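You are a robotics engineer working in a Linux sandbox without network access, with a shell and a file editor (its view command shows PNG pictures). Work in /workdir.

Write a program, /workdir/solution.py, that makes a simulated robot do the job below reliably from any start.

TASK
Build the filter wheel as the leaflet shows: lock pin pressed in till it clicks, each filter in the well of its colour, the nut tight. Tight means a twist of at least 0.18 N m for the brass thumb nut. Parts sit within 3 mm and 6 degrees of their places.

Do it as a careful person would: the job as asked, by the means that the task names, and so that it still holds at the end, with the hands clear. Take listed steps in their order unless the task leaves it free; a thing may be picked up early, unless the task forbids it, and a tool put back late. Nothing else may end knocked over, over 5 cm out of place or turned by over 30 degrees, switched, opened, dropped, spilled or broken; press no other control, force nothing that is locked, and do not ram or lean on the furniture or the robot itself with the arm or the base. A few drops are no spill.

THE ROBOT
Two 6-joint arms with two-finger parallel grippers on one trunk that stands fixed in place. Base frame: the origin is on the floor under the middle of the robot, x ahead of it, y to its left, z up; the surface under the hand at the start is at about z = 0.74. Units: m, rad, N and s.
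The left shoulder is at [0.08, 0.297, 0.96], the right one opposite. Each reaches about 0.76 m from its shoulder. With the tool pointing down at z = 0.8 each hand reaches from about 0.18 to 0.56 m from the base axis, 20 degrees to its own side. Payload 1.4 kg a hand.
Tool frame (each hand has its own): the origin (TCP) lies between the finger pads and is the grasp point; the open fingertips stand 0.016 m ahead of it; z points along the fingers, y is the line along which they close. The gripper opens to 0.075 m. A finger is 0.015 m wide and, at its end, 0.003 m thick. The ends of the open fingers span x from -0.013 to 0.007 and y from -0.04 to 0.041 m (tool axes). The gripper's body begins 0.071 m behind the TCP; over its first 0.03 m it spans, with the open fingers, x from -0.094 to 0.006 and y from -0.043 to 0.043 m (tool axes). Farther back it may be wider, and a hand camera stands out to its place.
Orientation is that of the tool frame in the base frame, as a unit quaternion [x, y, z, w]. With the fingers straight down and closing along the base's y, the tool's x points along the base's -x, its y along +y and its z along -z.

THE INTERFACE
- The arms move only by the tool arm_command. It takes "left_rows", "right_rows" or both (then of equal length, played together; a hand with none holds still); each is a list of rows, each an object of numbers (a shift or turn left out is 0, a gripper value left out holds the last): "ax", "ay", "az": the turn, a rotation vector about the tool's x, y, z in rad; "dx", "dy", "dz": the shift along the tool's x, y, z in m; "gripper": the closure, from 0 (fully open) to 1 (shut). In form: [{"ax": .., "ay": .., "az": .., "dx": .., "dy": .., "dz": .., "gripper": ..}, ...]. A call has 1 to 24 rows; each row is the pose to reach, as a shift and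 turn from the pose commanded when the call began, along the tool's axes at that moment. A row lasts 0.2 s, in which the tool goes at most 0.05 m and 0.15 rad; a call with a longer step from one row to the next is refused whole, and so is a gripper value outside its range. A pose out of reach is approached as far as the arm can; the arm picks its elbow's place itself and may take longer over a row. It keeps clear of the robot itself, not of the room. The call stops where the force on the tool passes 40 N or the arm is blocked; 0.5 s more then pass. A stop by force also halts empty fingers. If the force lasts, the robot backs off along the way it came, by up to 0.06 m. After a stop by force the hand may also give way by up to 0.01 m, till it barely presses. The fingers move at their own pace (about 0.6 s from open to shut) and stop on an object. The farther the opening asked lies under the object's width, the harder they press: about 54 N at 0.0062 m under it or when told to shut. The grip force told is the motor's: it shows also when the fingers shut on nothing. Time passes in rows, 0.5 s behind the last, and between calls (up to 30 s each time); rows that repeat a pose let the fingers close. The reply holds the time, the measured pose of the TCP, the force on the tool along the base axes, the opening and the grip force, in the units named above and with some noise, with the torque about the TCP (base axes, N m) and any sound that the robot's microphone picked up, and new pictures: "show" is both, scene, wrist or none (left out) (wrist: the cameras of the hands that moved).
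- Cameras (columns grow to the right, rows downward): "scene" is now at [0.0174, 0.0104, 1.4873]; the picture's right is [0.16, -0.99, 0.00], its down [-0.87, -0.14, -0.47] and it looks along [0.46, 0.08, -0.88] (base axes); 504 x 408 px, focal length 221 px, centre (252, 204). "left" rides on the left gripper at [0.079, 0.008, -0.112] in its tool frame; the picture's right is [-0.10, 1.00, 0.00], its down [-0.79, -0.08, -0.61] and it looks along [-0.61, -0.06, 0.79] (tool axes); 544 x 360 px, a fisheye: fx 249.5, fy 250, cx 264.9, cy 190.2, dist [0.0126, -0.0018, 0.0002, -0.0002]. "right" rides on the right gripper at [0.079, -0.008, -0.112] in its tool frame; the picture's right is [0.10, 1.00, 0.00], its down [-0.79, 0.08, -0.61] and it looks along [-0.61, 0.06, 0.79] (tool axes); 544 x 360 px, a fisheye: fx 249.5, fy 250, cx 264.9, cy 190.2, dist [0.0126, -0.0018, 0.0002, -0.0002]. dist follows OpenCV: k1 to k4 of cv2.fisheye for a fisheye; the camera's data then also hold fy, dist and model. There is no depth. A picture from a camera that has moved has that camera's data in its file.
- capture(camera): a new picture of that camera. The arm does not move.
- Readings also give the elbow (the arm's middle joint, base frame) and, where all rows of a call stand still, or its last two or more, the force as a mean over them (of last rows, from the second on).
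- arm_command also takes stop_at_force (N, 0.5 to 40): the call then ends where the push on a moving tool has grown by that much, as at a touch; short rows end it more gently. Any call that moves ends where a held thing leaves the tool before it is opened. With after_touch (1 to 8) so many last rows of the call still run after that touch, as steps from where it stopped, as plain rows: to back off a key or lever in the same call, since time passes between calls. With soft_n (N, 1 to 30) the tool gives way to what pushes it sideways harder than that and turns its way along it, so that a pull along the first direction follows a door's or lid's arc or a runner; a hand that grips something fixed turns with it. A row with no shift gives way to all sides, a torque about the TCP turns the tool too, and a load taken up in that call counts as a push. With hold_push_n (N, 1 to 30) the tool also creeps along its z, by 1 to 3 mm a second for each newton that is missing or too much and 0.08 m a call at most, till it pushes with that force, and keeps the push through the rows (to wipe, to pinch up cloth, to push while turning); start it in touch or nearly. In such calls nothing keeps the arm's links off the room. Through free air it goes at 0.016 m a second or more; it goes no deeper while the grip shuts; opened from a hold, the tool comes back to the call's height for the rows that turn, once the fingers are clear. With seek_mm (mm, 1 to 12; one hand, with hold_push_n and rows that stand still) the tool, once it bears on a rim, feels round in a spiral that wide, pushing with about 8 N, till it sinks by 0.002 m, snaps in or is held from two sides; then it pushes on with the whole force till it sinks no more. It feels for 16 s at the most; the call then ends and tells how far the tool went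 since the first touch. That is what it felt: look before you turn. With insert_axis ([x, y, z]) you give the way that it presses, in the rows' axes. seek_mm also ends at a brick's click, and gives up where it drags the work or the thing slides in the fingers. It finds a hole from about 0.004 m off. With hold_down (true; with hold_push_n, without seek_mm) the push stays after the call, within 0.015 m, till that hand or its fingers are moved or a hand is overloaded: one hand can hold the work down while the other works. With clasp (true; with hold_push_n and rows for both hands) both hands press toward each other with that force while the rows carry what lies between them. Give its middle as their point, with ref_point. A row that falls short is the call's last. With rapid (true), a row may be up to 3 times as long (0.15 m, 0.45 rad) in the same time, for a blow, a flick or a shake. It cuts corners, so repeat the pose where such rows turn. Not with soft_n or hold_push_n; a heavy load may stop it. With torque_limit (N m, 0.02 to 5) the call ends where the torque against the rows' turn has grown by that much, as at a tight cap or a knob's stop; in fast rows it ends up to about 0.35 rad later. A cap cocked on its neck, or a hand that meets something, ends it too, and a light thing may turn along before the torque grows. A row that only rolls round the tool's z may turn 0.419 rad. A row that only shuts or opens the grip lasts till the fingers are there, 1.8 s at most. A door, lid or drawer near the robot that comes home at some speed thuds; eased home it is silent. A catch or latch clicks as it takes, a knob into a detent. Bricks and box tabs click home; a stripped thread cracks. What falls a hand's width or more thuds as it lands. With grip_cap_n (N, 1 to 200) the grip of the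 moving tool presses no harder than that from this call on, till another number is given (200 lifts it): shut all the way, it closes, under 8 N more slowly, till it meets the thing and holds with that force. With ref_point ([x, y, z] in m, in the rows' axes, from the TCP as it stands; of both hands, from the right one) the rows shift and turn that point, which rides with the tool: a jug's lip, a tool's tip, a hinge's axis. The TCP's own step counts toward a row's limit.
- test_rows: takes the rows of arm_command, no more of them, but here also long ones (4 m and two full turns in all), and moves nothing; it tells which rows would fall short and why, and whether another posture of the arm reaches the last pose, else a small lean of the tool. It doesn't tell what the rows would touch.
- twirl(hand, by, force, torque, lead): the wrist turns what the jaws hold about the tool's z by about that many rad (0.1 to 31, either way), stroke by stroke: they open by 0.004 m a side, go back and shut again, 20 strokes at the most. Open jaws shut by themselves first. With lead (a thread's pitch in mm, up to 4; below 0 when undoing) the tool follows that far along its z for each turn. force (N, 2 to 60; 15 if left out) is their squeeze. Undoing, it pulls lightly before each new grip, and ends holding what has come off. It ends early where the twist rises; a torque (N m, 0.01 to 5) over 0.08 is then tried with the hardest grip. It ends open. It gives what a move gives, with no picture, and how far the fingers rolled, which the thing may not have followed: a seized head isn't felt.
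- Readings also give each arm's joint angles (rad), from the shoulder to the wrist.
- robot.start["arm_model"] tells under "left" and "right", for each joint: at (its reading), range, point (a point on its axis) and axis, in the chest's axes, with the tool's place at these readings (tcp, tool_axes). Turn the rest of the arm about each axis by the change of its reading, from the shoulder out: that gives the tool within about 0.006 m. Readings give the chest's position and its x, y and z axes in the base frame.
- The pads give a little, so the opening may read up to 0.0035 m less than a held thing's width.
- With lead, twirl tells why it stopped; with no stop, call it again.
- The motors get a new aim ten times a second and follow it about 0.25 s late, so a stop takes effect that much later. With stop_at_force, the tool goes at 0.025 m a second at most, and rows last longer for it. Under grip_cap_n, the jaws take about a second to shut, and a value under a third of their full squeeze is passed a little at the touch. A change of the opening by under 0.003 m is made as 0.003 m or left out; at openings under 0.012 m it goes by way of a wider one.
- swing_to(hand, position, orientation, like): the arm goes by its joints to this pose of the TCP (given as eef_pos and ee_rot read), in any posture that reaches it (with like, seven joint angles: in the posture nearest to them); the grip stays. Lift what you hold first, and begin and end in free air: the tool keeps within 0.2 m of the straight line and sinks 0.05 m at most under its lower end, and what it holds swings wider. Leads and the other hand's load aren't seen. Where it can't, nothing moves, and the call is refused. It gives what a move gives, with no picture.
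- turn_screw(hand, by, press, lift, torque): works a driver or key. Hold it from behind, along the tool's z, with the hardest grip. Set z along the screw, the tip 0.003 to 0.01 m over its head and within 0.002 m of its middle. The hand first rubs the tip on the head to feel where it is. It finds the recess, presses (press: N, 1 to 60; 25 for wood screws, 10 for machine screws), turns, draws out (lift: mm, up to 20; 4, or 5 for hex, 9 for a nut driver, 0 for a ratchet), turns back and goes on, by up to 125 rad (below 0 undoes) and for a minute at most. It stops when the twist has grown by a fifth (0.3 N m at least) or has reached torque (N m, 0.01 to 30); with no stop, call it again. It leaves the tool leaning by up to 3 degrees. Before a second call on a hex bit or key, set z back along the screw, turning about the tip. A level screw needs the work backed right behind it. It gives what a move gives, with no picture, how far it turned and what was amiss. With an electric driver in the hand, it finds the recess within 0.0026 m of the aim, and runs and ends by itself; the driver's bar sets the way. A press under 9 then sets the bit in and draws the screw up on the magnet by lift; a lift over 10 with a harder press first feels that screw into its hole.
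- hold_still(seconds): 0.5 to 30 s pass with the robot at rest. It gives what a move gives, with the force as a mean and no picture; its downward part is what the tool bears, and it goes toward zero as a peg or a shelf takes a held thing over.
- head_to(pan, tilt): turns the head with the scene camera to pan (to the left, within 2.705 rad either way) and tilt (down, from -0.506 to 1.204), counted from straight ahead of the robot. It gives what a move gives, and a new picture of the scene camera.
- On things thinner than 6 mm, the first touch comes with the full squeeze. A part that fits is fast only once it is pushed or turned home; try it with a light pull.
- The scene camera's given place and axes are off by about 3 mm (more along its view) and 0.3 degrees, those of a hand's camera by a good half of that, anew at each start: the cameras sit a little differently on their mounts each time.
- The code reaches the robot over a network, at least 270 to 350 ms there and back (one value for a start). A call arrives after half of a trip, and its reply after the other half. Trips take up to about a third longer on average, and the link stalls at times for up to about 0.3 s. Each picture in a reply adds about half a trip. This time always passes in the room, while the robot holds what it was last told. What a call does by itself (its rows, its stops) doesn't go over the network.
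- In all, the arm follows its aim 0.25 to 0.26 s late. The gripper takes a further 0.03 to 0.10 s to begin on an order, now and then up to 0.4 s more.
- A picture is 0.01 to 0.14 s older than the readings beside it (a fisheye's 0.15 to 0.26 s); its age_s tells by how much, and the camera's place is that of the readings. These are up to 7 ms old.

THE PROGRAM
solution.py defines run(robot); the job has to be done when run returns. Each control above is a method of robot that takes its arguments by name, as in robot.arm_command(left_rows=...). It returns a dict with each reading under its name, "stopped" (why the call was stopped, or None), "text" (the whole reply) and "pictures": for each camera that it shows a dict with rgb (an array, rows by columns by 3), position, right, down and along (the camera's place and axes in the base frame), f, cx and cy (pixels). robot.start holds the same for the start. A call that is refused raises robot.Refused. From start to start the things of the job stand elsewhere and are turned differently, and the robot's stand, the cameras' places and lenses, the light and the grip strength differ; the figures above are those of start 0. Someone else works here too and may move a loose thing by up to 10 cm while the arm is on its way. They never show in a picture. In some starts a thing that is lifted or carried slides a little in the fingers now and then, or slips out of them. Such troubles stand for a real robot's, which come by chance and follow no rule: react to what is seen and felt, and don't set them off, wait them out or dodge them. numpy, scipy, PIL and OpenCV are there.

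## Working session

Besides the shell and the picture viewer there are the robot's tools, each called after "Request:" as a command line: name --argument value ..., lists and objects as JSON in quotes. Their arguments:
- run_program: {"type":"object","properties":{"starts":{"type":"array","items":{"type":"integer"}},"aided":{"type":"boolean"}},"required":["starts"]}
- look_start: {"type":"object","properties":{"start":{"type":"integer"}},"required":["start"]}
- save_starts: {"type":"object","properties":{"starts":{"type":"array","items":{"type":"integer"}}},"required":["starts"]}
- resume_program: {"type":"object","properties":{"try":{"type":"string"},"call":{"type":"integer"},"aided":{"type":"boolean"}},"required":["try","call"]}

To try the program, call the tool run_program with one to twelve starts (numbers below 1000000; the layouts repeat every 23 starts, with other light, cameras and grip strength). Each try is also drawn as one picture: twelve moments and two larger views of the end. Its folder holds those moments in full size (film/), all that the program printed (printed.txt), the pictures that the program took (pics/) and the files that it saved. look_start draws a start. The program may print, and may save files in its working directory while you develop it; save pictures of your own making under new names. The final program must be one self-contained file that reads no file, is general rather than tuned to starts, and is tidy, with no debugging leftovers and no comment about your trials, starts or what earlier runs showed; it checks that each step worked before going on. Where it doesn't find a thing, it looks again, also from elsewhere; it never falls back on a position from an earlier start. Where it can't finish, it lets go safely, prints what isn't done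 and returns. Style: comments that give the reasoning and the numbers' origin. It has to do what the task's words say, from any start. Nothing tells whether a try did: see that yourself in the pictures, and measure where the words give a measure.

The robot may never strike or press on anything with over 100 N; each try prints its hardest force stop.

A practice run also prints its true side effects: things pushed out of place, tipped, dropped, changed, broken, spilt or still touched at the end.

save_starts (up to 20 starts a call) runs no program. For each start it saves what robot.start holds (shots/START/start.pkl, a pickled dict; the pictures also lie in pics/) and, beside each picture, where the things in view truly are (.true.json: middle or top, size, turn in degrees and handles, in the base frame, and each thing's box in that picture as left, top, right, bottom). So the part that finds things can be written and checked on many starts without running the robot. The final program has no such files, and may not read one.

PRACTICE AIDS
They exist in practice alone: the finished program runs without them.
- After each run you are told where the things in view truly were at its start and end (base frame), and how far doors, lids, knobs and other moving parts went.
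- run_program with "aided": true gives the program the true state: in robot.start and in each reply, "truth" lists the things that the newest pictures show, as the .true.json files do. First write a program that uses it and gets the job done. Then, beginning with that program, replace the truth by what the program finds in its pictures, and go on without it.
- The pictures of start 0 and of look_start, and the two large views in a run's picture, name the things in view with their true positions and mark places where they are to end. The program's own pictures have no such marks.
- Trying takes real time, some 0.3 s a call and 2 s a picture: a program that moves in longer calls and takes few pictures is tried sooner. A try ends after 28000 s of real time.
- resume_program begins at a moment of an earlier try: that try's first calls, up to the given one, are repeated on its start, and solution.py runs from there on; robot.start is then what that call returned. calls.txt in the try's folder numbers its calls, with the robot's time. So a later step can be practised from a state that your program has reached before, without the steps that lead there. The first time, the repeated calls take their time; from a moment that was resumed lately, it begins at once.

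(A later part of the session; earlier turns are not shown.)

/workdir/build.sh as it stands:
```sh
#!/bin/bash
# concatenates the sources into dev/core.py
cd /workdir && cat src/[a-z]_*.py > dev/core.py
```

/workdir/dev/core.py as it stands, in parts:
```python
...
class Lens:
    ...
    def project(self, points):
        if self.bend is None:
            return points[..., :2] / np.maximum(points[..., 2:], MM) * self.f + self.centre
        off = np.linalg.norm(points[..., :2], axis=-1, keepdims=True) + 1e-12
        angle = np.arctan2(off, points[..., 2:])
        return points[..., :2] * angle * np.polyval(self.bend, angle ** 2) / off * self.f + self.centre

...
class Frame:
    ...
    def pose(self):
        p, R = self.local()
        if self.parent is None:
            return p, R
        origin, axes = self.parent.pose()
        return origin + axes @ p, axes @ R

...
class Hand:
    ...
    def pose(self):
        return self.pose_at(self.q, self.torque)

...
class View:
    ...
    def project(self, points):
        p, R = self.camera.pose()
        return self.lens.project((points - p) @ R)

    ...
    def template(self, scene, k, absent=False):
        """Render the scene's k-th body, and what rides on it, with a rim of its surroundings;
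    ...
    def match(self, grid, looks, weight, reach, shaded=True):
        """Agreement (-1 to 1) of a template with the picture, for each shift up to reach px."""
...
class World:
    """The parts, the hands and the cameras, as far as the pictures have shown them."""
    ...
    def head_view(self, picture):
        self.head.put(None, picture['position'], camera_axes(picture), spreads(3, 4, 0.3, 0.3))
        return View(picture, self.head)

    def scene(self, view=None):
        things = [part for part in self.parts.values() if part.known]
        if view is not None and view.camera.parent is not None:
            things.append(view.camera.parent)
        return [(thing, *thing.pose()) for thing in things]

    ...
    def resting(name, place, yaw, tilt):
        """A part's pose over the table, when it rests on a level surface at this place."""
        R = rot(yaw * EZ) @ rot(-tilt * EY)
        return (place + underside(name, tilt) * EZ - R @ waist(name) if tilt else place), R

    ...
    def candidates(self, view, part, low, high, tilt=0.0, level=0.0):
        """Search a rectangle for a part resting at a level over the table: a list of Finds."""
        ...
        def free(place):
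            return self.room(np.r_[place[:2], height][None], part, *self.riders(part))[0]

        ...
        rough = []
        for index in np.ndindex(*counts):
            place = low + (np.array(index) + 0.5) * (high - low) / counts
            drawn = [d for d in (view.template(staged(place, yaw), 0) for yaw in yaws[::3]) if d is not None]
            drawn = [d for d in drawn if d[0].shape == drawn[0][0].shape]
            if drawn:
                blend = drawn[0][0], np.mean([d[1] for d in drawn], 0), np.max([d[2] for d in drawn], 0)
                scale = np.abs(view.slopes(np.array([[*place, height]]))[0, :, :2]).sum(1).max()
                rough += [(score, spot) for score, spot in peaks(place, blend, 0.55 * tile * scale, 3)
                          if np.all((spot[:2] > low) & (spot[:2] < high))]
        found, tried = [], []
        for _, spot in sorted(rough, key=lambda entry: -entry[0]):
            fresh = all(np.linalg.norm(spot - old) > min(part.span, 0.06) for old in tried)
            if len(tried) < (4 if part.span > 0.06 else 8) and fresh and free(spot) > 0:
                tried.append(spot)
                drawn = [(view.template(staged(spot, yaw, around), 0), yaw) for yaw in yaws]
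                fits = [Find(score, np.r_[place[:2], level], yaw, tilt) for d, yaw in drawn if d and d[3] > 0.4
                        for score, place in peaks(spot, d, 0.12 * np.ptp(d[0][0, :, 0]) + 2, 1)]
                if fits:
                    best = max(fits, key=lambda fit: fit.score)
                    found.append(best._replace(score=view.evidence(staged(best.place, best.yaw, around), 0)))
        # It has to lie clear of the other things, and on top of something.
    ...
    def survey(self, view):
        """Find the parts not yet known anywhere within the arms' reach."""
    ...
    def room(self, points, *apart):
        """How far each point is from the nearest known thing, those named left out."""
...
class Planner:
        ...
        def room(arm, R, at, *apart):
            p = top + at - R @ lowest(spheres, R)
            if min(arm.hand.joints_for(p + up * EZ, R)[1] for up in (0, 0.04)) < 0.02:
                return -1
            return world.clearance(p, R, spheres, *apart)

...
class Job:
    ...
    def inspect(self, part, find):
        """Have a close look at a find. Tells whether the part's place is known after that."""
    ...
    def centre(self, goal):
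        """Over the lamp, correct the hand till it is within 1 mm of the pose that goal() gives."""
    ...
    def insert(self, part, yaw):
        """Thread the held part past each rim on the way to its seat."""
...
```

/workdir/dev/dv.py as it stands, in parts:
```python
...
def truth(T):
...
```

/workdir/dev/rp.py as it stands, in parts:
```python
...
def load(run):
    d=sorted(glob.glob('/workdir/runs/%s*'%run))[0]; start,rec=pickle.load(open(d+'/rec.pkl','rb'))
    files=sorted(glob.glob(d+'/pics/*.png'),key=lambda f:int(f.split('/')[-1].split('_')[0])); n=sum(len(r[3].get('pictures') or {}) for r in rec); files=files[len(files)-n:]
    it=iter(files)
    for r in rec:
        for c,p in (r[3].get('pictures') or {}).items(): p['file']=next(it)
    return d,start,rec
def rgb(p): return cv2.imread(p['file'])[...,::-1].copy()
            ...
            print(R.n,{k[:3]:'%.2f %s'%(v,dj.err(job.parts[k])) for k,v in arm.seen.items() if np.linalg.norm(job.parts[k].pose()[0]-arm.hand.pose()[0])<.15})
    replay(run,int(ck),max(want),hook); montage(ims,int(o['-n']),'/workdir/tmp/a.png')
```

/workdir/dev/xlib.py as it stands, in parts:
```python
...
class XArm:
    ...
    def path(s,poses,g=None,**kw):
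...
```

```bash
cd /workdir && cat tmp/sv1.py; cat tmp/e13.py; cat tmp/e14.py; cat tmp/t5.py; cat dev/dj.py
```

```text
import sys; sys.path.insert(0,'/workdir/dev')
from rp import *
d,start,rec=load(sys.argv[1]); r=[r for r in rec if r[1]=='head_to'][0][3]; p=r['pictures']['scene']; p['rgb']=rgb(p); T=truth(r['truth'])
W=World(start); v=W.head_view(p); c=World.candidates
def cand(s,view,part,*a,**k):
    f=c(s,view,part,*a,**k)
    def near(x): n=min(T,key=lambda n:np.linalg.norm(T[n]['c'][:2]-x.place[:2])); return '%s+%.0f'%(n,np.linalg.norm(T[n]['c'][:2]-x.place[:2])*1e3)
    print(part.name,' '.join('%.2f %s'%(x.score,near(x)) for x in f[:6])); return f
World.candidates=cand; W.survey(v)
for n,b in W.parts.items():
    if n in T: print(n,b.known and ((centre(b)-T[n]['c'])*1e3).round(),end='; ')
import sys; sys.path.insert(0,'/workdir/dev')
from rp import *
np.set_printoptions(precision=3)
def show(job,name):
    part=job.parts[name]; seat=job.seat(part); t=time.time(); P=Planner(job.arms,part); leg=P.route(seat) or P.route(seat,.0025)
    if leg is None:
        w=P.slide(seat); print(' none; slide',w and (w[0].side,'lean %.0f'%np.degrees(np.arccos(-w[1][2,2])),w[1][:,2],w[1][:,0],w[2:]),'%.0fs'%(time.time()-t)); return
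    p,R=tool_pose(leg.hold,leg.start.middle,EZ,leg.start_yaw); print(' ',leg.arm.side,'%.2f'%leg.merit,'lean %.0f'%np.degrees(np.arccos(-R[2,2])),leg.end is seat)
import re
for run,n in(('039_start37','blue'),('038_start14','blue'),('039_start26','washer'),('038_start3','washer'),('039_start37','collar')):
    ck=int(re.search(r'STEP %s #(\d+)'%n,open('/workdir/runs/%s/log.txt'%run).read())[1])
    job,T=pickle.load(open('/workdir/runs/%s/ck%d.pkl'%(run,ck),'rb'))
    for a in job.arms: a.droop=np.zeros(3)
    print(run,n,end=''); show(job,n)
import sys; sys.path.insert(0,'/workdir/dev')
from rp import *
np.set_printoptions(precision=3)
job,T=pickle.load(open('/workdir/runs/039_start37/ck211.pkl','rb'))
for a in job.arms: a.droop=np.zeros(3)
if len(sys.argv)>1:
    for n in('green','yellow','orange','red'): job.fix(job.parts[n])
part=job.parts['blue']; seat=job.seat(part); P=Planner(job.arms,part); W=job.world
mid=part.point(waist('blue')); top=crown(part); print(mid,'leaflet',W.parts['leaflet'].pose()[0],'lamp',job.lamp.pose()[0])
sp=hull(0)
def room(arm,R,at,*apart):
    p=top+at-R@lowest(sp,R)
    m=min(arm.hand.joints_for(p+up*EZ,R)[1] for up in(0,.04))
    return -1 if m<.02 else W.clearance(p,R,sp,*apart)
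for L in(.02,.03,.04):
  for yaw in YAWS[::2]:
    sh=polar(L,yaw); free=W.room(mid+np.outer(np.linspace(.2,1,5),sh),part).min()-.016
    if free<.002: continue
    leg=P.leg(rests('blue',mid+sh,EZ),[seat])
    if not leg: continue
    best=(-9,)
    for arm,y,lean,roll in itertools.product(job.arms,(-40,-20,0,20,40),range(40,65,5),range(-120,121,30)):
        R=attitude(heading(top-arm.chain.shoulder)+y*DEG,lean*DEG)@rot(roll*DEG*EZ)
        touch=polar(-.024,yaw,W.table.pose()[0][2]-top[2]+.008); r=room(arm,R,touch)
        if r>0: r=min(r,room(arm,R,touch+polar(L+.008,yaw),part))
        best=max(best,(round(r*1e3,1),arm.side,y,lean,roll))
    print(L,round(yaw/DEG),'free %.0f'%(free*1e3),leg.arm.side,'%.2f'%leg.merit,best)
import sys; sys.path.insert(0,'/workdir/dev')
from lay import *
for s in map(int,sys.argv[1:]):
    st,T=layout(s); W=World(st); arms=[Arm(None,W,k) for k in('left','right')]
    lay_truth(W,{k:v for k,v in T.items() if k!='leaflet'})
    edge=min(v['c'][0] for v in T.values())-.01; W.lay(W.parts["floor"],np.array([edge,0,0]),0)
    out=[]; t0=time.time(); lamp=W.parts['lamp']
    for n in SEATS:
        part=W.parts[n]; txt=''
        if n not in T: out.append(n+':?'); part.put(lamp,SEATS[n][0],np.eye(3),np.zeros(6)); part.known=True; continue
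        goal=Rest(lamp.point(SEATS[n][0]+waist(n)),0,YAWS,waist(n)[2]-GRIPS[n].clear,14*(n=='pin'))
        ln=lambda r,y: np.arcsin(tool_pose(leg.hold,r.middle,axis_of(y,r.tilt),y)[1][:,2]@polar(1,y))/DEG
        for k in range(4):
            leg=Planner(arms,part).route(goal) or Planner(arms,part).route(goal,.0025)
            if leg is None:
                txt+='NONE'; sl=Planner(arms,part).slide(goal)
                if sl is None: break
                txt+="[slide %.0f]"%(np.arccos(-sl[1][2,2])/DEG); part.p=part.p+sl[3]; continue
            txt+='%s%.0f%s%s'%(leg.arm.side[0],ln(leg.start,leg.start_yaw)+1e-3,'' if leg.start.tilt==leg.end.tilt else '/%.0f'%ln(leg.end,leg.end_yaw),'(%.1f)'%leg.merit if leg.merit<1.5 else '')
            if leg.end is goal: break
            txt+='>'; R=rot(leg.end_yaw*EZ)@rot(-leg.end.tilt*EY); part.put(None,leg.end.middle-R@waist(n),R,np.zeros(6))
        part.put(lamp,SEATS[n][0],np.eye(3),np.zeros(6))
        if n=='pin':
            g=goal._replace(push=35); leg=Planner(arms,part).leg([g],[g],3); txt+='+'+('NOPRESS' if leg is None else '%s%.0f'%(leg.arm.side[0],ln(g,leg.start_yaw)+1e-3))
        if n in('nut','turret'): a,h,lo,hi=Planner(arms,part).sweep(goal); txt+='~%s%.0f:%.0f'%(a.side[0],np.arccos(-h[1][2])/DEG,(hi-lo)/DEG)
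        out.append(n[0]+':'+txt)
    print(s,'%.0fs'%(time.time()-t0),' '.join(out),flush=True)
"""Dev harness: runs the Job with logging against the truth."""
from dv import *
import core,traceback,os
class Rec(Log):
    def __getattr__(s,name):
        fn=Log.__getattr__(s,name)
        def call(**kw):
            r=fn(**kw)
            s.rec.append((s.n,name,kw,{k:({c:{a:b for a,b in p.items() if a!='rgb'} for c,p in v.items()} if k=='pictures' and v else v) for k,v in r.items()}))
            return r
        return call
R=None
def err(part):
    t=R.now.get(part.name)
    return '-' if t is None else '%s'%((centre(part)-t['c'])*1e3).round(1)
def rel(job,part):
    T=R.T; n=part.name
    if n not in R.now or 'lamp' not in T: return '-'
    return '%s t%d'%((rot(-T['lamp']['yaw']*DEG*EZ)@(T[n]['c']-T['lamp']['c']*[1,1,0]-TABLE*EZ-MID[n]*MM*EZ)*1e3-SEATS[n][0]*1e3).round(1),T[n]['tilt'])
def tilt(part): return np.arccos(np.clip(part.pose()[1][2,2],-1,1))/DEG
def lean(arm): z=arm.hand.pose()[1]; return np.arcsin(z[:,2]@np.cross(z[:,1],EZ))/DEG
class DJob(Job):
    def tell(s,tag,part): R.say('  %s #%d bel %s t%.0f true %s agr %.2f lamp %.2f'%(tag,R.n,(s.offset(part)*1e3).round(1),tilt(part),rel(s,part),s.arm.seen.get(part.name,-1),s.arm.seen.get('lamp',-1)))
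    def advance(s,part):
        if not (part.known and s.lamp.known and s.placed(part)) or part.name in('pin','nut'):
            s.save(); R.say('STEP',part.name,'#%d'%R.n,'err',((centre(part)-R.T[part.name]['c'])*1e3).round(0) if part.known and part.name in R.T else part.known)
        return Job.advance(s,part)
    def confirm(s,part):
        if s.arm.seen.get(part.name,1)<.7: R.say('  confirm #%d'%R.n,part.name,'%.2f'%s.arm.seen.get(part.name,-1),err(part))
        Job.confirm(s,part)
    def grip(s,part,leg):
        R.say(' grip',leg.arm.side,'merit %.1f'%leg.merit,'tilt %.0f>%.0f'%(leg.start.tilt/DEG,leg.end.tilt/DEG),'to',leg.end.middle); Job.grip(s,part,leg)
        R.say('  held #%d lean %.0f open %.1f agr %.2f err %s tilt %.0f true %s'%(R.n,lean(s.arm),s.arm.hand.opening*1e3,s.arm.seen.get(part.name,-1),err(part),tilt(part),R.T.get(part.name,{}).get('tilt')))
    def lower(s,*a,**k):
        if s.arm.held: s.tell('above',s.arm.held)
        Job.lower(s,*a,**k)
        if s.arm.held: s.tell('lower',s.arm.held)
    def seated(s,part): ok=Job.seated(s,part); s.tell('seated %s %s %.2f'%(part.name,ok,s.world.shows(s.arm.view,part)),part); return ok
    def locate(s,part): R.say(' LOCATE',part.name,R.T.get(part.name)); Job.locate(s,part); R.say(' located',err(part),'tilt %.0f'%tilt(part),R.T.get(part.name))
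    def inspect(s,part,find): R.say('  inspect #%d %.2f'%(R.n,find.score),find.place*1e3,'tilt %.0f'%(find.tilt/DEG)); return Job.inspect(s,part,find)
    def slide(s,part,way): R.say(' SLIDE',way[0].side,way[2]*1e3,way[3],R.T.get(part.name)); Job.slide(s,part,way); R.say('  slid',err(part),R.T.get(part.name))
    def recover(s,t): R.say('RECOVER #%d'%R.n,t); s.save(t); Job.recover(s,t)
    def align_turret(s):
        n=R.n; Job.align_turret(s); R.say(' aligned #%d-%d true'%(n,R.n),R.T['turret']['yaw']-R.T['lamp']['yaw'] if 'turret' in R.T else '')
    def release(s,*p):
        a=s.arm
        if a.held.name=='nut': R.say('  nut #%d twist %.2f z %.1f true %s'%(R.n,a.reply[a.side+'_ft_torque'][2],a.held.pose()[0][2]*1e3-740,R.T.get('nut',{}).get('z')))
        return Job.release(s,*p)
    def push(s,f): part=s.arm.held; Job.push(s,f); s.tell('push %d %s'%(f,s.clicked),part)
    def save(s,t=None):
        s.pending=None if t is None else (str(t),t.part.name if isinstance(t,Lost) else None)
        s.hook(None); pickle.dump((s,R.T),open('ck%d.pkl'%R.n,'wb')); s.hook(R)
    def hook(s,r):
        s.robot=r
        for a in s.arms: a.robot=r
    def resume(s):
        if s.pending: s.recover(Lost(s.parts[s.pending[1]]) if s.pending[1] else Trouble(s.pending[0]))
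        for stage in STAGES:
            if not s.done>=set(stage): s.complete([s.parts[n] for n in stage])
        s.use(None)
def go(robot,ck=None,body=None):
    global R
    import shutil; shutil.copy(core.__file__,"core_used.py"); R=Rec(robot); t0=time.time(); core.print=lambda *a: R.say('>>',*a); res='ok'
    if ck:
        job,T=pickle.load(open(ck,'rb')); R.T={**T,**R.T}; R.now={}; R.n=int(ck.split('ck')[-1][:-4]); job.hook(R)
    else: R.now={}; job=DJob(R)
    try:
        if body: body(job,R)
        elif ck: job.resume()
        else: job.build()
    except Trouble as e: res='TROUBLE %s'%e; job.give_up()
    except Exception: res='EXC'; R.say(traceback.format_exc())
    R.head_to(pan=.15,tilt=1.0)
    pickle.dump((robot.start,R.rec),open('rec.pkl','wb'))
    R.say('END',res,'done',len(job.done),'calls',R.n,'real %.0f'%(time.time()-t0),'|',*['%s %s'%(n[:3],rel(job,job.parts[n])) for n in SEATS if n in R.now])
    print(res,len(job.done))
```

```bash
cd /workdir && export OMP_NUM_THREADS=1; (time python tmp/sv1.py 039_start23) 2>&1 | tail -30
```

```text
lamp 0.89 lamp+5 0.37 turret+9 0.34 turret+227
turret 0.80 turret+8 0.29 turret+187 0.28 keeper+20 0.14 holder+15
leaflet 0.51 lamp+212 0.29 turret+173
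collar 0.91 nut+10 0.86 collar+6 0.77 red+7 0.74 green+7 0.72 orange+6 0.66 yellow+6
diffuser 0.80 diffuser+8 0.73 keeper+4 0.56 washer+5 0.54 orange+10 0.53 yellow+11 0.47 holder+6
holder 0.94 holder+7 0.81 green+9 0.77 red+11 0.74 nut+8 0.69 blue+6 0.69 orange+10
purple 0.85 purple+4 0.85 blue+6 0.82 red+6 0.79 green+7 0.74 nut+8 0.73 orange+6
blue 0.93 blue+6 0.84 green+7 0.80 purple+4 0.72 holder+8 0.68 red+6 0.68 nut+13
green 0.93 green+7 0.81 blue+6 0.81 nut+8 0.72 red+6 0.72 holder+8 0.70 collar+7
yellow 0.91 orange+6 0.91 yellow+6 0.85 red+6 0.83 nut+8 0.78 collar+6 0.77 green+7
orange 0.94 orange+6 0.91 red+6 0.88 yellow+6 0.85 nut+8 0.79 collar+6 0.76 green+7
red 0.93 red+6 0.90 orange+6 0.87 nut+8 0.79 yellow+6 0.76 collar+6 0.76 purple+5
keeper 0.94 keeper+8 0.64 holder+8 0.48 green+15 0.47 red+12
washer 0.82 diffuser+8 0.71 keeper+4 0.54 orange+10 0.53 yellow+11 0.51 washer+5 0.48 holder+7
nut 0.95 nut+8 0.85 collar+3 0.83 red+7 0.80 orange+6 0.80 green+7 0.74 yellow+6
pin 0.73 pin+8
lamp [ 5. -1.  0.]; turret [6. 0. 0.]; collar [ 5. -0.  0.]; diffuser [ -81. -678.    0.]; pin [ 5. -0.  0.]; holder [ 5. -1.  0.]; purple [ 6. -0.  0.]; blue [ 6. -1.  0.]; green [ 8. -0.  0.]; yellow [7. 1. 0.]; orange [ 6. -1.  0.]; red [ 7. -1.  0.]; keeper [ 6. -0.  0.]; washer [ 91. 678.   0.]; nut [ 4. -0.  1.]; 
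real	0m6.589s
user	0m6.426s
sys	0m0.072s
```

```bash
cd /workdir && export OMP_NUM_THREADS=1; cat > tmp/sv2.py <<'E'
import sys; sys.path.insert(0,'/workdir/dev')
from rp import *
for run in sys.argv[1:]:
    d,start,rec=load(run); r=[r for r in rec if r[1]=='head_to'][0][3]; p=r['pictures']['scene']; p['rgb']=rgb(p); T=truth(r['truth'])
    W=World(start); v=W.head_view(p); W.survey(v); out=[]
    for n,b in W.parts.items():
        if n in T and n!='leaflet':
            if not b.known: out.append(n+' unknown')
            elif np.linalg.norm(centre(b)-T[n]['c'])>.015: out.append('%s %.0f'%(n,np.linalg.norm(centre(b)-T[n]['c'])*1e3))
    print(run,out,'leaflet',W.parts['leaflet'].known,flush=True)
E
ls runs | grep -E '^(035|038|039)_' | xargs -n 16 -P 2 python tmp/sv2.py 2>&1 | sort
```

```text
035_start0 ['washer unknown'] leaflet True
035_start1 [] leaflet True
035_start11 [] leaflet True
035_start12 [] leaflet True
035_start13 [] leaflet True
035_start15 [] leaflet True
035_start16 [] leaflet True
035_start17 [] leaflet True
035_start4 [] leaflet True
035_start6 [] leaflet True
035_start7 ['pin unknown'] leaflet True
035_start8 ['diffuser 398', 'pin unknown', 'washer 409'] leaflet True
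038_start10 [] leaflet True
038_start14 ['collar 70', 'pin unknown', 'orange 530'] leaflet True
038_start18 [] leaflet True
038_start19 ['diffuser 507', 'washer 500'] leaflet True
038_start2 [] leaflet True
038_start20 [] leaflet True
038_start21 [] leaflet True
038_start22 ['diffuser 100', 'washer 108'] leaflet True
038_start3 [] leaflet True
038_start4 [] leaflet True
038_start5 [] leaflet True
038_start9 [] leaflet True
039_start23 ['diffuser 683', 'washer 684'] leaflet True
039_start24 [] leaflet True
039_start25 [] leaflet True
039_start26 [] leaflet True
039_start29 ['diffuser 342', 'washer 348'] leaflet True
039_start30 [] leaflet True
039_start31 ['pin unknown'] leaflet True
039_start37 [] leaflet True
```

```bash
cd /workdir && ./L 039_start37 -a | grep -n -i -E 'slide|slid|blue' | head -60; ls runs/039_start37/pics | head -5; ls runs/039_start37/film
```

```text
294:STEP blue #211 err [-9.  4. -2.]
295: SLIDE left [-1.04 -5.91 -0.  ] [0.01 0.04 0.  ] {'c': array([ 0.67, -0.  ,  0.75]), 'yaw': -174.0, 'tilt': 0, 'z': [0.74, 0.756]}
306:  slid [-7.8  3.7 -1.6] {'c': array([0.67, 0.  , 0.75]), 'yaw': -175.0, 'tilt': 0, 'z': [0.74, 0.756]}
307:STEP blue #221 err [-8.  4. -2.]
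308: SLIDE left [-1.04 -5.91 -0.  ] [0.01 0.04 0.  ] {'c': array([0.67, 0.  , 0.75]), 'yaw': -175.0, 'tilt': 0, 'z': [0.74, 0.756]}
320:  slid [-7.6  3.7 -1.6] {'c': array([0.67, 0.  , 0.75]), 'yaw': -176.0, 'tilt': 0, 'z': [0.74, 0.756]}
321:STEP blue #232 err [-8.  4. -2.]
322: SLIDE right [ 1.04  5.91 -0.  ] [-0.01 -0.04  0.  ] {'c': array([0.67, 0.  , 0.75]), 'yaw': -176.0, 'tilt': 0, 'z': [0.74, 0.756]}
336:  slid [-8.4  3.8 -1.5] {'c': array([ 0.67, -0.01,  0.75]), 'yaw': -176.0, 'tilt': 0, 'z': [0.74, 0.756]}
337:STEP blue #245 err [-8.  4. -2.]
338: SLIDE left [-1.04 -5.91 -0.  ] [0.01 0.04 0.  ] {'c': array([ 0.67, -0.01,  0.75]), 'yaw': -176.0, 'tilt': 0, 'z': [0.74, 0.756]}
352:  slid [-8.2  3.2 -1.7] {'c': array([ 0.66, -0.02,  0.75]), 'yaw': -176.0, 'tilt': 0, 'z': [0.74, 0.756]}
353:STEP blue #258 err [-8.  3. -2.]
380:  seated blue False 0.00 #279 bel [-0.  0.  0.] t0 true [ 0.   0.  -0.2] t0 agr -1.00 lamp 0.73
381:>> Setback: the blue is not where it was
382:RECOVER #279 the blue is not where it was
385: LOCATE blue {'c': array([0.54, 0.04, 0.8 ]), 'yaw': 174.0, 'tilt': 0, 'z': [0.796, 0.812]}
493:  seated blue True 0.56 #360 bel [ 0.3 -0.2  0.5] t1 true [ 0.   0.  -0.2] t0 agr 0.84 lamp 0.82
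000_left.json
000_left.png
000_right.json
000_right.png
000_scene.json
00_0s.png
01_67s.png
02_143s.png
03_236s.png
04_345s.png
05_539s.png
06_752s.png
07_975s.png
08_1185s.png
09_1460s.png
10_1800s.png
11_2035s.png
```

```bash
cd /workdir && export OMP_NUM_THREADS=1; python tmp/sv1.py 038_start14; echo; grep -E 'STEP|LOCATE|Setback' runs/038_start14/log.txt | head -60; python tmp/sv1.py 035_start7 | tail -3;  python tmp/sv1.py 035_start8 | tail -3; python tmp/sv1.py 039_start31 | tail -3; ls runs/038_start14/pics | head -12
```

```text
lamp 0.85 lamp+9 0.47 collar+229 0.42 turret+2 0.36 orange+174
turret 0.80 turret+3 0.34 blue+168 0.32 orange+175 0.21 keeper+41
leaflet 0.47 blue+93
collar 0.89 nut+8 0.86 collar+5 0.78 red+6 0.73 pin+6 0.71 yellow+6 0.71 green+5
diffuser 0.80 washer+7 0.80 diffuser+8 0.70 keeper+4 0.52 yellow+13 0.49 holder+8 0.43 blue+5
holder 0.93 holder+4 0.80 red+6 0.80 green+7 0.72 yellow+7 0.69 nut+5 0.68 collar+3
purple 0.86 purple+4 0.85 blue+5 0.82 red+6 0.78 green+7 0.76 collar+3 0.74 holder+4
blue 0.89 blue+5 0.82 green+7 0.80 purple+4 0.74 holder+4 0.72 collar+3 0.69 red+6
green 0.90 green+6 0.85 blue+5 0.81 collar+3 0.79 yellow+7 0.77 red+6 0.75 nut+6
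yellow 0.90 yellow+6 0.81 red+6 0.78 nut+6 0.77 green+7 0.74 collar+3 0.70 holder+4
orange 0.89 red+6 0.89 yellow+7 0.80 nut+6 0.78 collar+3 0.75 green+7 0.71 holder+4
red 0.93 red+6 0.83 yellow+7 0.83 collar+3 0.83 nut+6 0.78 purple+4 0.75 green+7
keeper 0.92 keeper+8 0.70 holder+8 0.50 red+14 0.50 yellow+13 0.45 green+21 0.30 blue+11
washer 0.80 washer+7 0.79 diffuser+8 0.69 keeper+4 0.50 yellow+12 0.49 holder+7 0.34 blue+5
nut 0.89 nut+8 0.85 collar+3 0.84 red+5 0.79 green+5 0.77 yellow+7 0.70 purple+5
pin 0.43 collar+268 0.39 pin+205 0.34 orange+7 0.34 collar+259 0.09 turret+88
lamp [ 6.  2. -0.]; turret [ 5.  2. -0.]; collar [-68. -19.  -0.]; diffuser [ 5.  1. -0.]; pin False; holder [ 5.  0. -0.]; purple [ 7.  2. -0.]; blue [ 7.  3. -0.]; green [ 8.  1. -0.]; yellow [ 8.  1. -0.]; orange [-110.  519.   -0.]; red [ 9.  2. -0.]; keeper [ 7.  2. -0.]; washer [ 6.  2. -0.]; nut [5. 4. 0.]; 
STEP collar #3 err [ 3. -1. -0.]
>> Setback: the collar is not where it was
 LOCATE collar {'c': array([0.59, 0.4 , 0.75]), 'yaw': -5.0, 'tilt': 0, 'z': [0.74, 0.754]}
STEP collar #13 err [ 4.  1. -1.]
STEP diffuser #30 err [ 5.  1. -1.]
STEP turret #51 err [ 4.  3. -2.]
STEP pin #75 err [ 4.  3. -2.]
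STEP pin #123 err [ 4.  3. -2.]
STEP pin #148 err [ 5.  4. -2.]
STEP purple #161 err [ 5.  3. -2.]
STEP blue #180 err [ 4.  4. -2.]
STEP blue #190 err [  4.   2. -10.]
>> Setback: the blue is not where it was
 LOCATE blue {'c': array([0.67, 0.02, 0.76]), 'yaw': -161.0, 'tilt': 90, 'z': [0.734, 0.778]}
STEP blue #211 err [ 4.  5. -3.]
STEP blue #222 err [2. 5. 5.]
STEP blue #234 err [3. 7. 5.]
>> Setback: the blue is not where it was
 LOCATE blue {'c': array([0.66, 0.04, 0.75]), 'yaw': -165.0, 'tilt': 180, 'z': [0.74, 0.756]}
STEP blue #248 err [ 4.  3. -3.]
STEP green #264 err [ 5.  3. -3.]
STEP yellow #283 err [ 5.  3. -3.]
STEP orange #299 err [ 5.  4. -3.]
STEP red #316 err [ 5.  2. -3.]
STEP keeper #335 err [ 5.  3. -3.]
STEP washer #351 err [ 5.  3. -3.]
STEP nut #368 err [ 5.  3. -3.]
STEP nut #384 err [ 5.  2. -3.]
nut 0.92 nut+5 0.84 collar+2 0.83 red+2 0.80 orange+3 0.78 yellow+3 0.75 green+5
pin 0.04 holder+90
lamp [ 2.  3. -1.]; turret [ 3.  3. -1.]; collar [ 3.  3. -1.]; diffuser [ 2.  3. -1.]; pin False; holder [ 3.  3. -1.]; purple [ 3.  3. -1.]; blue [ 2.  3. -1.]; green [-0.  3. -1.]; yellow [-0.  3. -1.]; orange [ 3.  2. -1.]; red [ 2.  3. -1.]; keeper [-0.  2. -1.]; washer [-1.  2. -1.]; nut [-2.  3. -0.]; nut 0.88 nut+8 0.81 orange+7 0.81 collar+4 0.80 red+6 0.73 green+7 0.72 yellow+2
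pin 0.35 orange+318 0.29 green+62
lamp [-3.  2. -1.]; turret [-2.  2. -1.]; collar [-2.  4. -1.]; diffuser [ 270. -292.   -1.]; pin False; holder [-3.  2. -1.]; purple [-3.  3. -1.]; blue [-2.  3. -1.]; green [-2.  3. -1.]; yellow [-0.  3. -1.]; orange [-2.  4. -1.]; red [-2.  3. -1.]; keeper [-3.  4. -1.]; washer [-279.  299.   -1.]; nut [-6.  4. -0.]; nut 0.88 nut+4 0.88 collar+5 0.87 orange+5 0.84 red+3 0.76 green+6 0.75 yellow+1
pin 0.06 turret+91
lamp [-1. -1. -1.]; turret [ 1. -1. -1.]; collar [ 1. -1. -1.]; diffuser [ 0. -1. -1.]; pin False; holder [ 0. -1. -1.]; purple [-0. -0. -1.]; blue [-0. -1. -1.]; green [-1. -0. -1.]; yellow [ 0. -1. -1.]; orange [-1. -0. -1.]; red [-0. -0. -1.]; keeper [-2.  0. -1.]; washer [-3. -1. -1.]; nut [-3. -0. -0.]; 000_left.json
000_left.png
000_right.json
000_right.png
000_scene.json
000_scene.png
004_scene.json
004_scene.png
007_left.json
007_left.png
008_left.json
008_left.png
```

```bash
cd /workdir && export OMP_NUM_THREADS=1; cat > tmp/sv3.py <<'E'
import sys; sys.path.insert(0,'/workdir/dev')
from rp import *
d,start,rec=load(sys.argv[1]); r=[r for r in rec if r[1]=='head_to'][0][3]; p=r['pictures']['scene']; p['rgb']=rgb(p); T=truth(r['truth'])
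W=World(start); v=W.head_view(p); W.survey(v)
im=cv2.resize(np.ascontiguousarray(p['rgb'][...,::-1]),None,fx=3,fy=3,interpolation=cv2.INTER_CUBIC)
for n,t in T.items():
    u=(v.project(t['c'])*3+1).astype(int); cv2.putText(im,n,tuple(u+[8,-8]),0,.45,(0,0,255),1)
    print(n,t['c'].round(3), 'room %.0f'%(W.room(t['c'][None],*([W.parts[n]] if n in W.parts else []))[0]*1e3))
cv2.imwrite('/workdir/tmp/a.png',im[100:1000])
E
python tmp/sv3.py 038_start14
```

```text
lamp [ 0.51 -0.01  0.79] room inf
diffuser [0.44 0.14 0.75] room 47
collar [0.52 0.45 0.75] room -7
turret [0.58 0.24 0.76] room inf
red [ 0.58 -0.2   0.75] room 48
orange [ 0.64 -0.06  0.75] room 34
yellow [ 0.52 -0.24  0.75] room inf
green [ 0.61 -0.34  0.75] room 46
blue [ 0.67 -0.    0.75] room 67
purple [ 0.38 -0.09  0.75] room 48
keeper [ 0.42 -0.23  0.75] room inf
washer [ 0.38 -0.32  0.74] room inf
nut [ 0.55 -0.32  0.75] room inf
pin [0.45 0.43 0.75] room -6
holder [0.42 0.33 0.75] room inf
```

View /workdir/tmp/a.png

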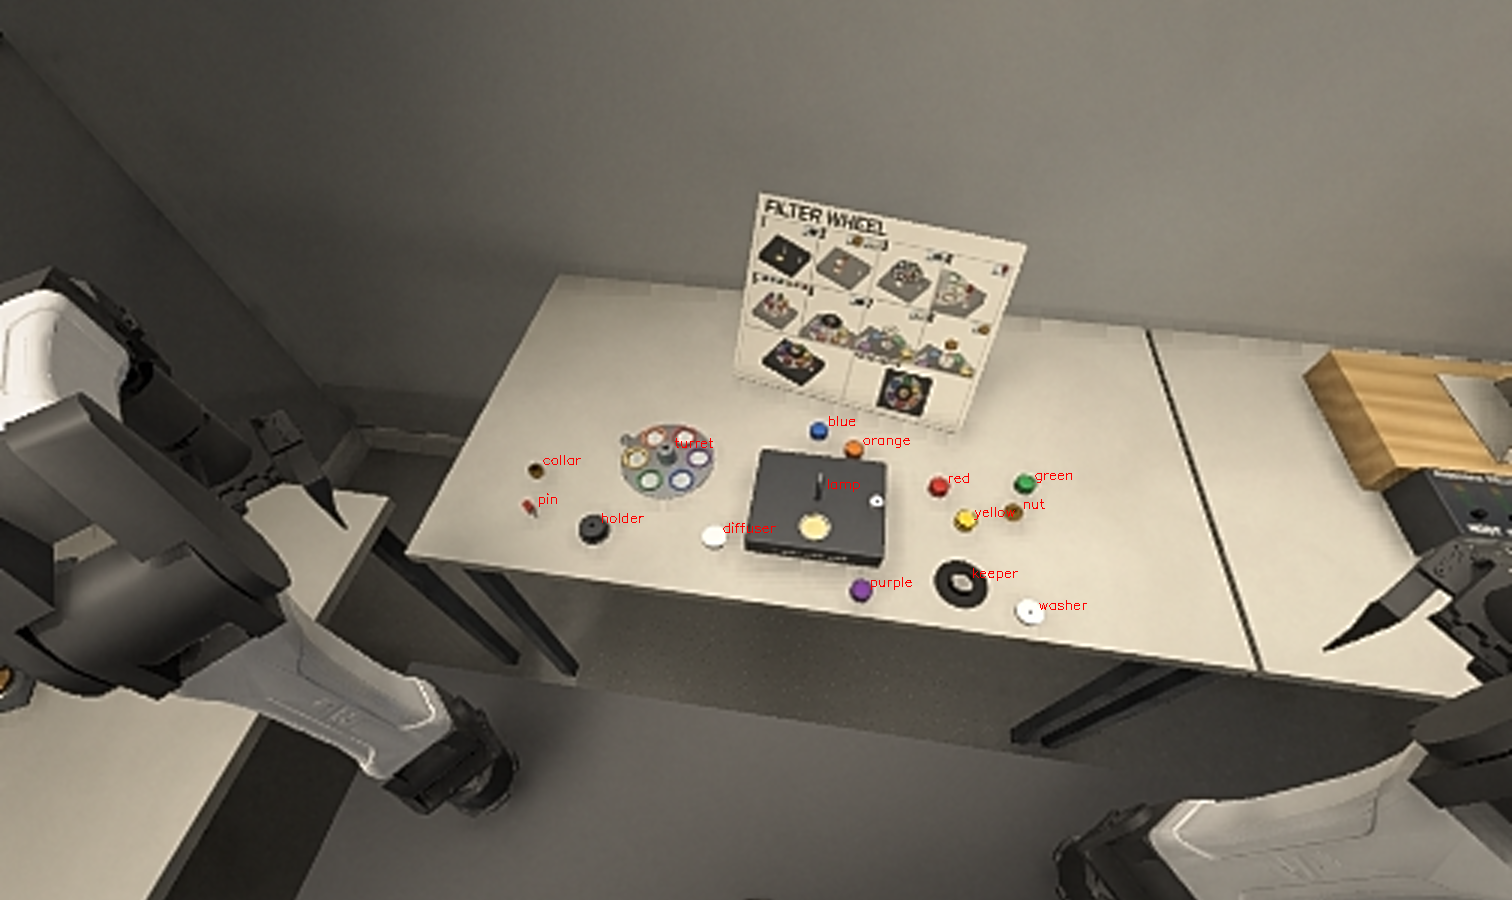

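```bash
cd /workdir && export OMP_NUM_THREADS=1; python - <<'E'
import sys; sys.path.insert(0,'/workdir/tmp'); from ed import *
sub('c_vision',"(4 if part.span > 0.06 else 8)","(4 if part.span > 0.06 else 14)")
E
./build.sh; time (ls runs | grep -E '^(035|038|039)_' | xargs -n 16 -P 2 python tmp/sv2.py 2>&1 | sort | grep -v '\[\]'); python tmp/sv3.py 035_start8 | grep pin
```

```text
035_start0 ['washer unknown'] leaflet True
035_start7 ['pin unknown'] leaflet True
035_start8 ['diffuser 398', 'pin unknown', 'washer 409'] leaflet True
038_start14 ['collar 70', 'pin unknown', 'orange 530'] leaflet True
038_start19 ['diffuser 507', 'washer 500'] leaflet True
038_start22 ['diffuser 100', 'washer 108'] leaflet True
039_start23 ['diffuser 683', 'washer 684'] leaflet True
039_start29 ['diffuser 342', 'washer 348'] leaflet True
039_start31 ['pin unknown'] leaflet True
pin [0.36 0.43 0.75] room 19
real	1m48.949s
user	3m33.039s
sys	0m0.262s
```

View /workdir/tmp/a.png

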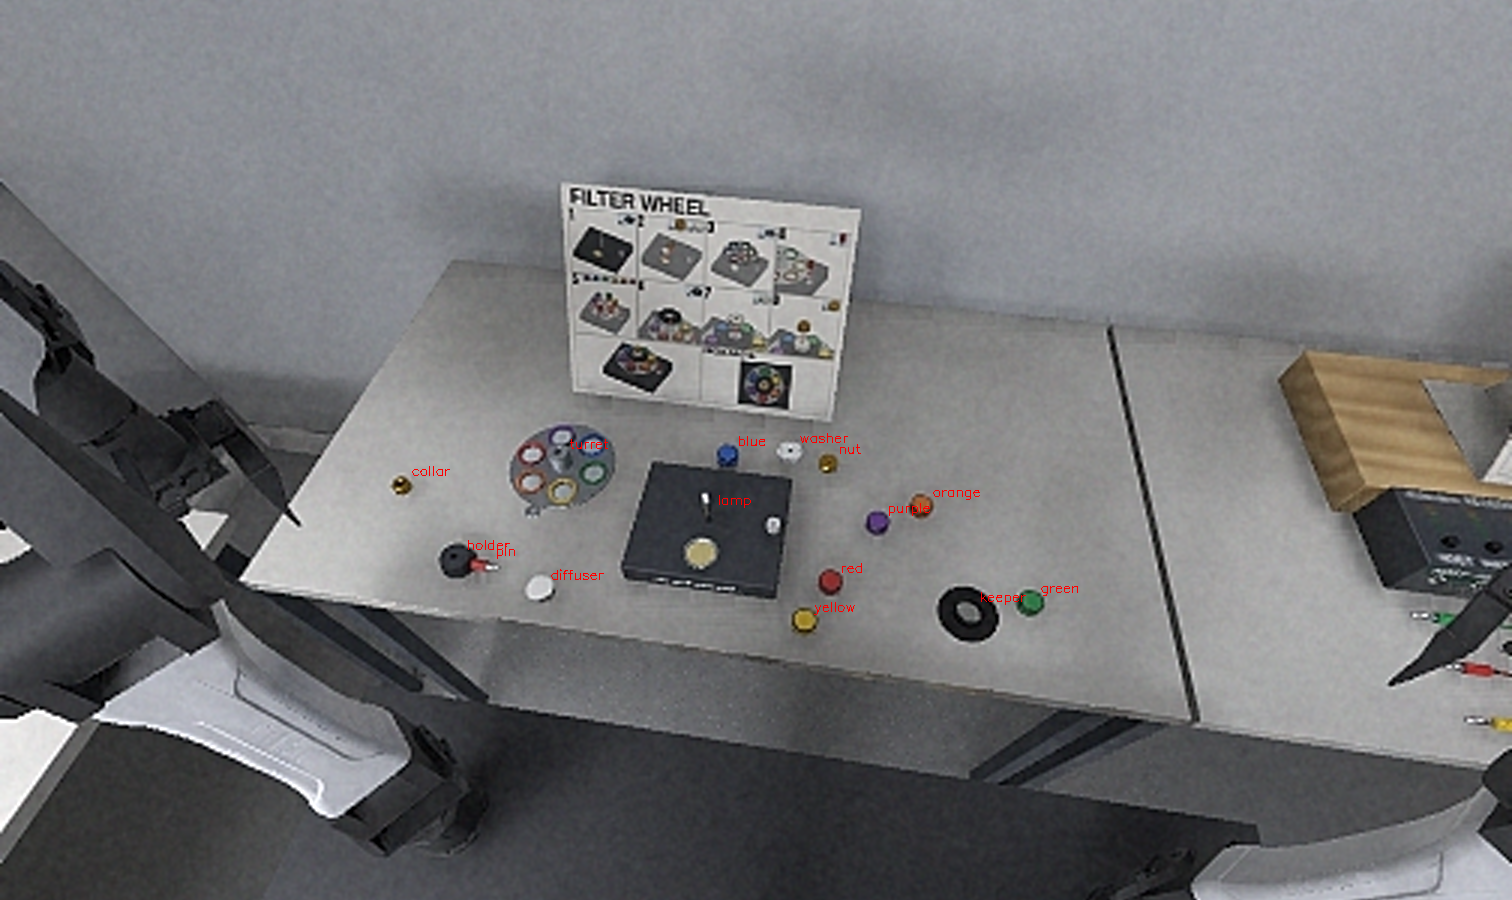

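```bash
cd /workdir && export OMP_NUM_THREADS=1; cat > tmp/sv4.py <<'E'
import sys; sys.path.insert(0,'/workdir/dev')
from rp import *
for a in sys.argv[1:]:
    run,name=a.split(':')
    d,start,rec=load(run); r=[r for r in rec if r[1]=='head_to'][0][3]; p=r['pictures']['scene']; p['rgb']=rgb(p); T=truth(r['truth'])
    W=World(start); v=W.head_view(p); W.survey(v); part=W.parts[name]
    for n,b in W.parts.items():
        if b.known and n in T and n!='leaflet' and (n==name or np.linalg.norm(centre(b)-T[n]['c'])>.02): b.known=False
    c=T[name]['c']; tilt=90*DEG*(name=='pin'); top=W.table.pose()[0]
    best=[]
    for yaw in (np.arange(0,360,10)*DEG if name=='pin' else [0]):
        pp,R=W.resting(name,np.r_[c[:2],0],yaw,tilt)
        sc=[(part,pp+top,R)]; d0=v.template(sc,0); d1=v.template(sc+W.scene(v),0)
        best.append((v.match(*d1[:3],5)[0].max(),v.match(*d0[:3],5)[0].max(),d1[3],yaw/DEG))
    print(a,'with / without surroundings',np.round(max(best),2))
    print('   local',[(round(f.score,2),((f.place-c)[:2]*1e3).round()) for f in W.candidates(v,part,c[:2]-.05,c[:2]+.05,tilt)])
E
python tmp/sv4.py 038_start14:orange 038_start14:pin 035_start8:pin 035_start7:pin 039_start31:pin 035_start0:washer; grep -E -A6 'STEP pin' runs/035_start8/log.txt | head -20;  grep -E -A6 'STEP pin' runs/039_start31/log.txt | head -12; grep -E -A6 'STEP pin' runs/035_start7/log.txt | head -12
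```

```text
038_start14:orange with / without surroundings [0.74 0.67 0.74 0.  ]
   local [(np.float32(0.62), array([6., 0.]))]
038_start14:pin with / without surroundings [ 0.85  0.85  1.   50.  ]
   local [(np.float32(0.81), array([5., 2.]))]
035_start8:pin with / without surroundings [  0.65   0.44   0.95 100.  ]
   local []
035_start7:pin with / without surroundings [  0.72   0.58   1.   140.  ]
   local []
039_start31:pin with / without surroundings [  0.61   0.37   1.   280.  ]
   local []
035_start0:washer with / without surroundings [0.69 0.49 1.   0.  ]
   local [(np.float32(0.23), array([-7., -4.]))]
STEP pin #64 err False
 LOCATE pin {'c': array([0.36, 0.43, 0.75]), 'yaw': -130.0, 'tilt': 80, 'z': [0.736, 0.758]}
  #65  left=6 t 236.6 F [-0.7, 0.7, -1.1] open 0.0402 0.1  
  #66  left=23 t 242.2 F [-0.9, -2.1, -1.4] open 0.0402 0.0  
  #67 head_to pan=0.15 tilt=1.0 t 243.7 F [0.6, 0.1, 0.0] open 0.045 0.2  
  #68  left=14 t 250.2 F [-0.4, 0.3, 0.0] open 0.075 0.0  
  inspect #68 0.68 [360.35 435.34   0.  ] tilt 90
--
STEP pin #111 err [-1.  1. -2.]
 aligned #111-111 true 0.0
  #112  left=6 t 394.6 F [-0.3, 0.5, -1.0] open 0.0338 0.2  
  #113  left=13 t 398.2 F [0.9, 0.1, -0.1] open 0.0747 0.1  
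 grip left merit 1.4 tilt 90>0 to [0.46 0.05 0.8 ]
  #114  left=18 t 403.5 F [0.4, 0.2, 0.7] open 0.0242 0.0  
  #115  left=7 t 405.8 F [-0.5, 0.5, 0.3] open 0.0242 0.0  
--
STEP pin #131 err [-1.  1. -3.]
 grip left merit 2.7 tilt 0>0 to [0.46 0.05 0.81]
  #132  left=4 t 467.8 F [1.6, -3.6, -0.5] open 0.0238 0.1  
  #133  left=24 t 473.6 F [-4.6, 2.9, -0.8] open 0.0238 0.0  
STEP pin #55 err False
 LOCATE pin {'c': array([0.36, 0.43, 0.75]), 'yaw': -130.0, 'tilt': 80, 'z': [0.736, 0.758]}
  #56  left=6 t 201.0 F [-0.7, -0.3, -0.5] open 0.0403 0.0  
  #57  left=23 t 206.5 F [1.0, 0.6, 0.7] open 0.0403 0.0  
  #58 head_to pan=0.15 tilt=1.0 t 207.8 F [0.3, -0.1, -0.2] open 0.075 0.1  
  #59  left=14 t 214.4 F [-0.1, -0.3, -0.2] open 0.075 0.1  
  inspect #59 0.60 [363.52 433.8    0.  ] tilt 90
--
STEP pin #101 err [-1. -1. -2.]
 aligned #101-101 true 0.0
  #102  left=5 t 348.7 F [0.2, 0.9, -0.6] open 0.0338 0.1  
  #103  left=24 t 354.4 F [-0.6, -0.9, -1.1] open 0.0338 0.1  
STEP pin #58 err False
 LOCATE pin {'c': array([0.3 , 0.4 , 0.75]), 'yaw': -120.0, 'tilt': 90, 'z': [0.739, 0.755]}
  #59  left=6 t 212.6 F [-1.2, -0.2, -1.5] open 0.04 0.1  
  #60  left=20 t 217.5 F [0.2, -1.0, -0.3] open 0.04 0.1  
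  #61 head_to pan=0.15 tilt=1.0 t 219.0 F [-0.6, 1.2, -0.5] open 0.075 0.0  
  #62  left=14 t 226.6 F [-0.9, -1.5, -0.1] open 0.075 0.0  
  inspect #62 0.83 [306.66 403.37   0.  ] tilt 90
--
STEP pin #97 err [ 2.  3. -1.]
 aligned #97-97 true 0.0
  #98  left=16 t 347.1 F [0.6, 0.9, -0.7] open 0.0747 0.1  
 grip left merit 1.7 tilt -90>-90 to [ 0.34 -0.16  0.75]
```

```bash
cd /workdir && export OMP_NUM_THREADS=1; python - <<'E'
import sys; sys.path.insert(0,'/workdir/tmp'); from ed import *
sub('c_vision',"0.55 * tile * scale, 3)","0.55 * tile * scale, 6)")
E
./build.sh; time (ls runs | grep -E '^(035|038|039)_' | xargs -n 16 -P 2 python tmp/sv2.py 2>&1 | sort | grep -v '\[\]'); python tmp/sv1.py 038_start14 | grep -E '^(orange|pin|collar)'
```

```text
035_start0 ['washer unknown'] leaflet True
035_start7 ['pin unknown'] leaflet True
035_start8 ['diffuser 398', 'pin unknown', 'washer 409'] leaflet True
038_start14 ['collar 70', 'pin unknown', 'orange 530'] leaflet True
038_start19 ['diffuser 507', 'washer 500'] leaflet True
038_start22 ['diffuser 100', 'washer 108'] leaflet True
039_start23 ['diffuser 683', 'washer 684'] leaflet True
039_start29 ['diffuser 342', 'washer 348'] leaflet True
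039_start31 ['pin unknown'] leaflet True
collar 0.89 nut+8 0.86 collar+5 0.78 red+6 0.73 pin+6 0.71 green+5 0.70 purple+4
orange 0.89 red+6 0.89 yellow+7 0.80 nut+6 0.78 collar+3 0.75 green+7 0.71 holder+4
pin 0.43 collar+268 0.39 pin+205 0.34 orange+7 0.34 collar+259 0.09 turret+88 -0.21 pin+136
real	1m44.983s
user	3m25.424s
sys	0m0.196s
```

```bash
cd /workdir && export OMP_NUM_THREADS=1; cat > tmp/sv5.py <<'E'
import sys; sys.path.insert(0,'/workdir/dev')
from rp import *
import inspect,textwrap,core
run,name=sys.argv[1].split(':')
d,start,rec=load(run); r=[r for r in rec if r[1]=='head_to'][0][3]; p=r['pictures']['scene']; p['rgb']=rgb(p); T=truth(r['truth'])
src=textwrap.dedent(inspect.getsource(World.candidates)).replace("    found, tried = [], []","    if part.name==NAME: print([(round(float(s),2),near(x),round(free(x)*1e3)) for s,x in sorted(rough,key=lambda e:-e[0])[:40]])\n    found, tried = [], []")
def near(x): n=min(T,key=lambda n:np.linalg.norm(T[n]['c'][:2]-x[:2])); return '%s+%.0f'%(n,np.linalg.norm(T[n]['c'][:2]-x[:2])*1e3)
g=dict(vars(core)); g.update(NAME=name,near=near); exec(src,g); World.candidates=g['candidates']
W=World(start); v=W.head_view(p); W.survey(v)
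E
python tmp/sv5.py 038_start14:orange | sed 's/np.float64//g'
```

```text
Traceback (most recent call last):
  File "/workdir/tmp/sv5.py", line 9, in <module>
    W=World(start); v=W.head_view(p); W.survey(v)
                                      ~~~~~~~~^^^
  File "/workdir/dev/core.py", line 953, in survey
    self.share_out(view, [part for part in small if part.name != 'pin'], low, high)
    ~~~~~~~~~~~~~~^^^^^^^^^^^^^^^^^^^^^^^^^^^^^^^^^^^^^^^^^^^^^^^^^^^^^^^^^^^^^^^^^
  File "/workdir/dev/core.py", line 964, in share_out
    for find in self.candidates(view, part, low, high, 90 * DEG * (part.name == 'pin')):
                ~~~~~~~~~~~~~~~^^^^^^^^^^^^^^^^^^^^^^^^^^^^^^^^^^^^^^^^^^^^^^^^^^^^^^^^
  File "<string>", line 38, in candidates
OverflowError: cannot convert float infinity to integer
```

```bash
cd /workdir && export OMP_NUM_THREADS=1; sed -i 's/round(free(x)\*1e3)/round(min(free(x),.1)*1e3)/' tmp/sv5.py; python tmp/sv5.py 038_start14:orange | sed 's/np.float64//g'
```

```text
[(0.89, 'yellow+7', 100), (0.88, 'yellow+6', 100), (0.88, 'red+6', 100), (0.87, 'red+6', 100), (0.83, 'nut+6', 100), (0.82, 'yellow+7', 100), (0.81, 'nut+8', 100), (0.79, 'nut+8', 100), (0.79, 'collar+3', 100), (0.77, 'nut+4', 100), (0.77, 'green+7', 100), (0.76, 'collar+3', 100), (0.75, 'collar+6', 100), (0.75, 'green+5', 100), (0.73, 'purple+4', 46), (0.73, 'holder+4', 100), (0.73, 'yellow+7', 100), (0.72, 'green+6', 100), (0.71, 'green+10', 100), (0.7, 'holder+5', 100), (0.69, 'blue+5', 70), (0.69, 'purple+5', 45), (0.68, 'orange+6', 38), (0.68, 'orange+7', 39), (0.67, 'orange+9', 41), (0.67, 'red+14', 100), (0.67, 'holder+4', 100), (0.65, 'blue+8', 72), (0.65, 'orange+9', 41), (0.63, 'pin+9', 100), (0.63, 'holder+4', 100), (0.61, 'pin+5', 100), (0.59, 'pin+6', 100), (0.59, 'orange+168',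 33), (0.56, 'turret+54', -2), (0.54, 'turret+52', -2), (0.54, 'turret+54', -2), (0.53, 'turret+53', -2), (0.53, 'turret+50', -2), (0.51, 'turret+8', -3)]
```

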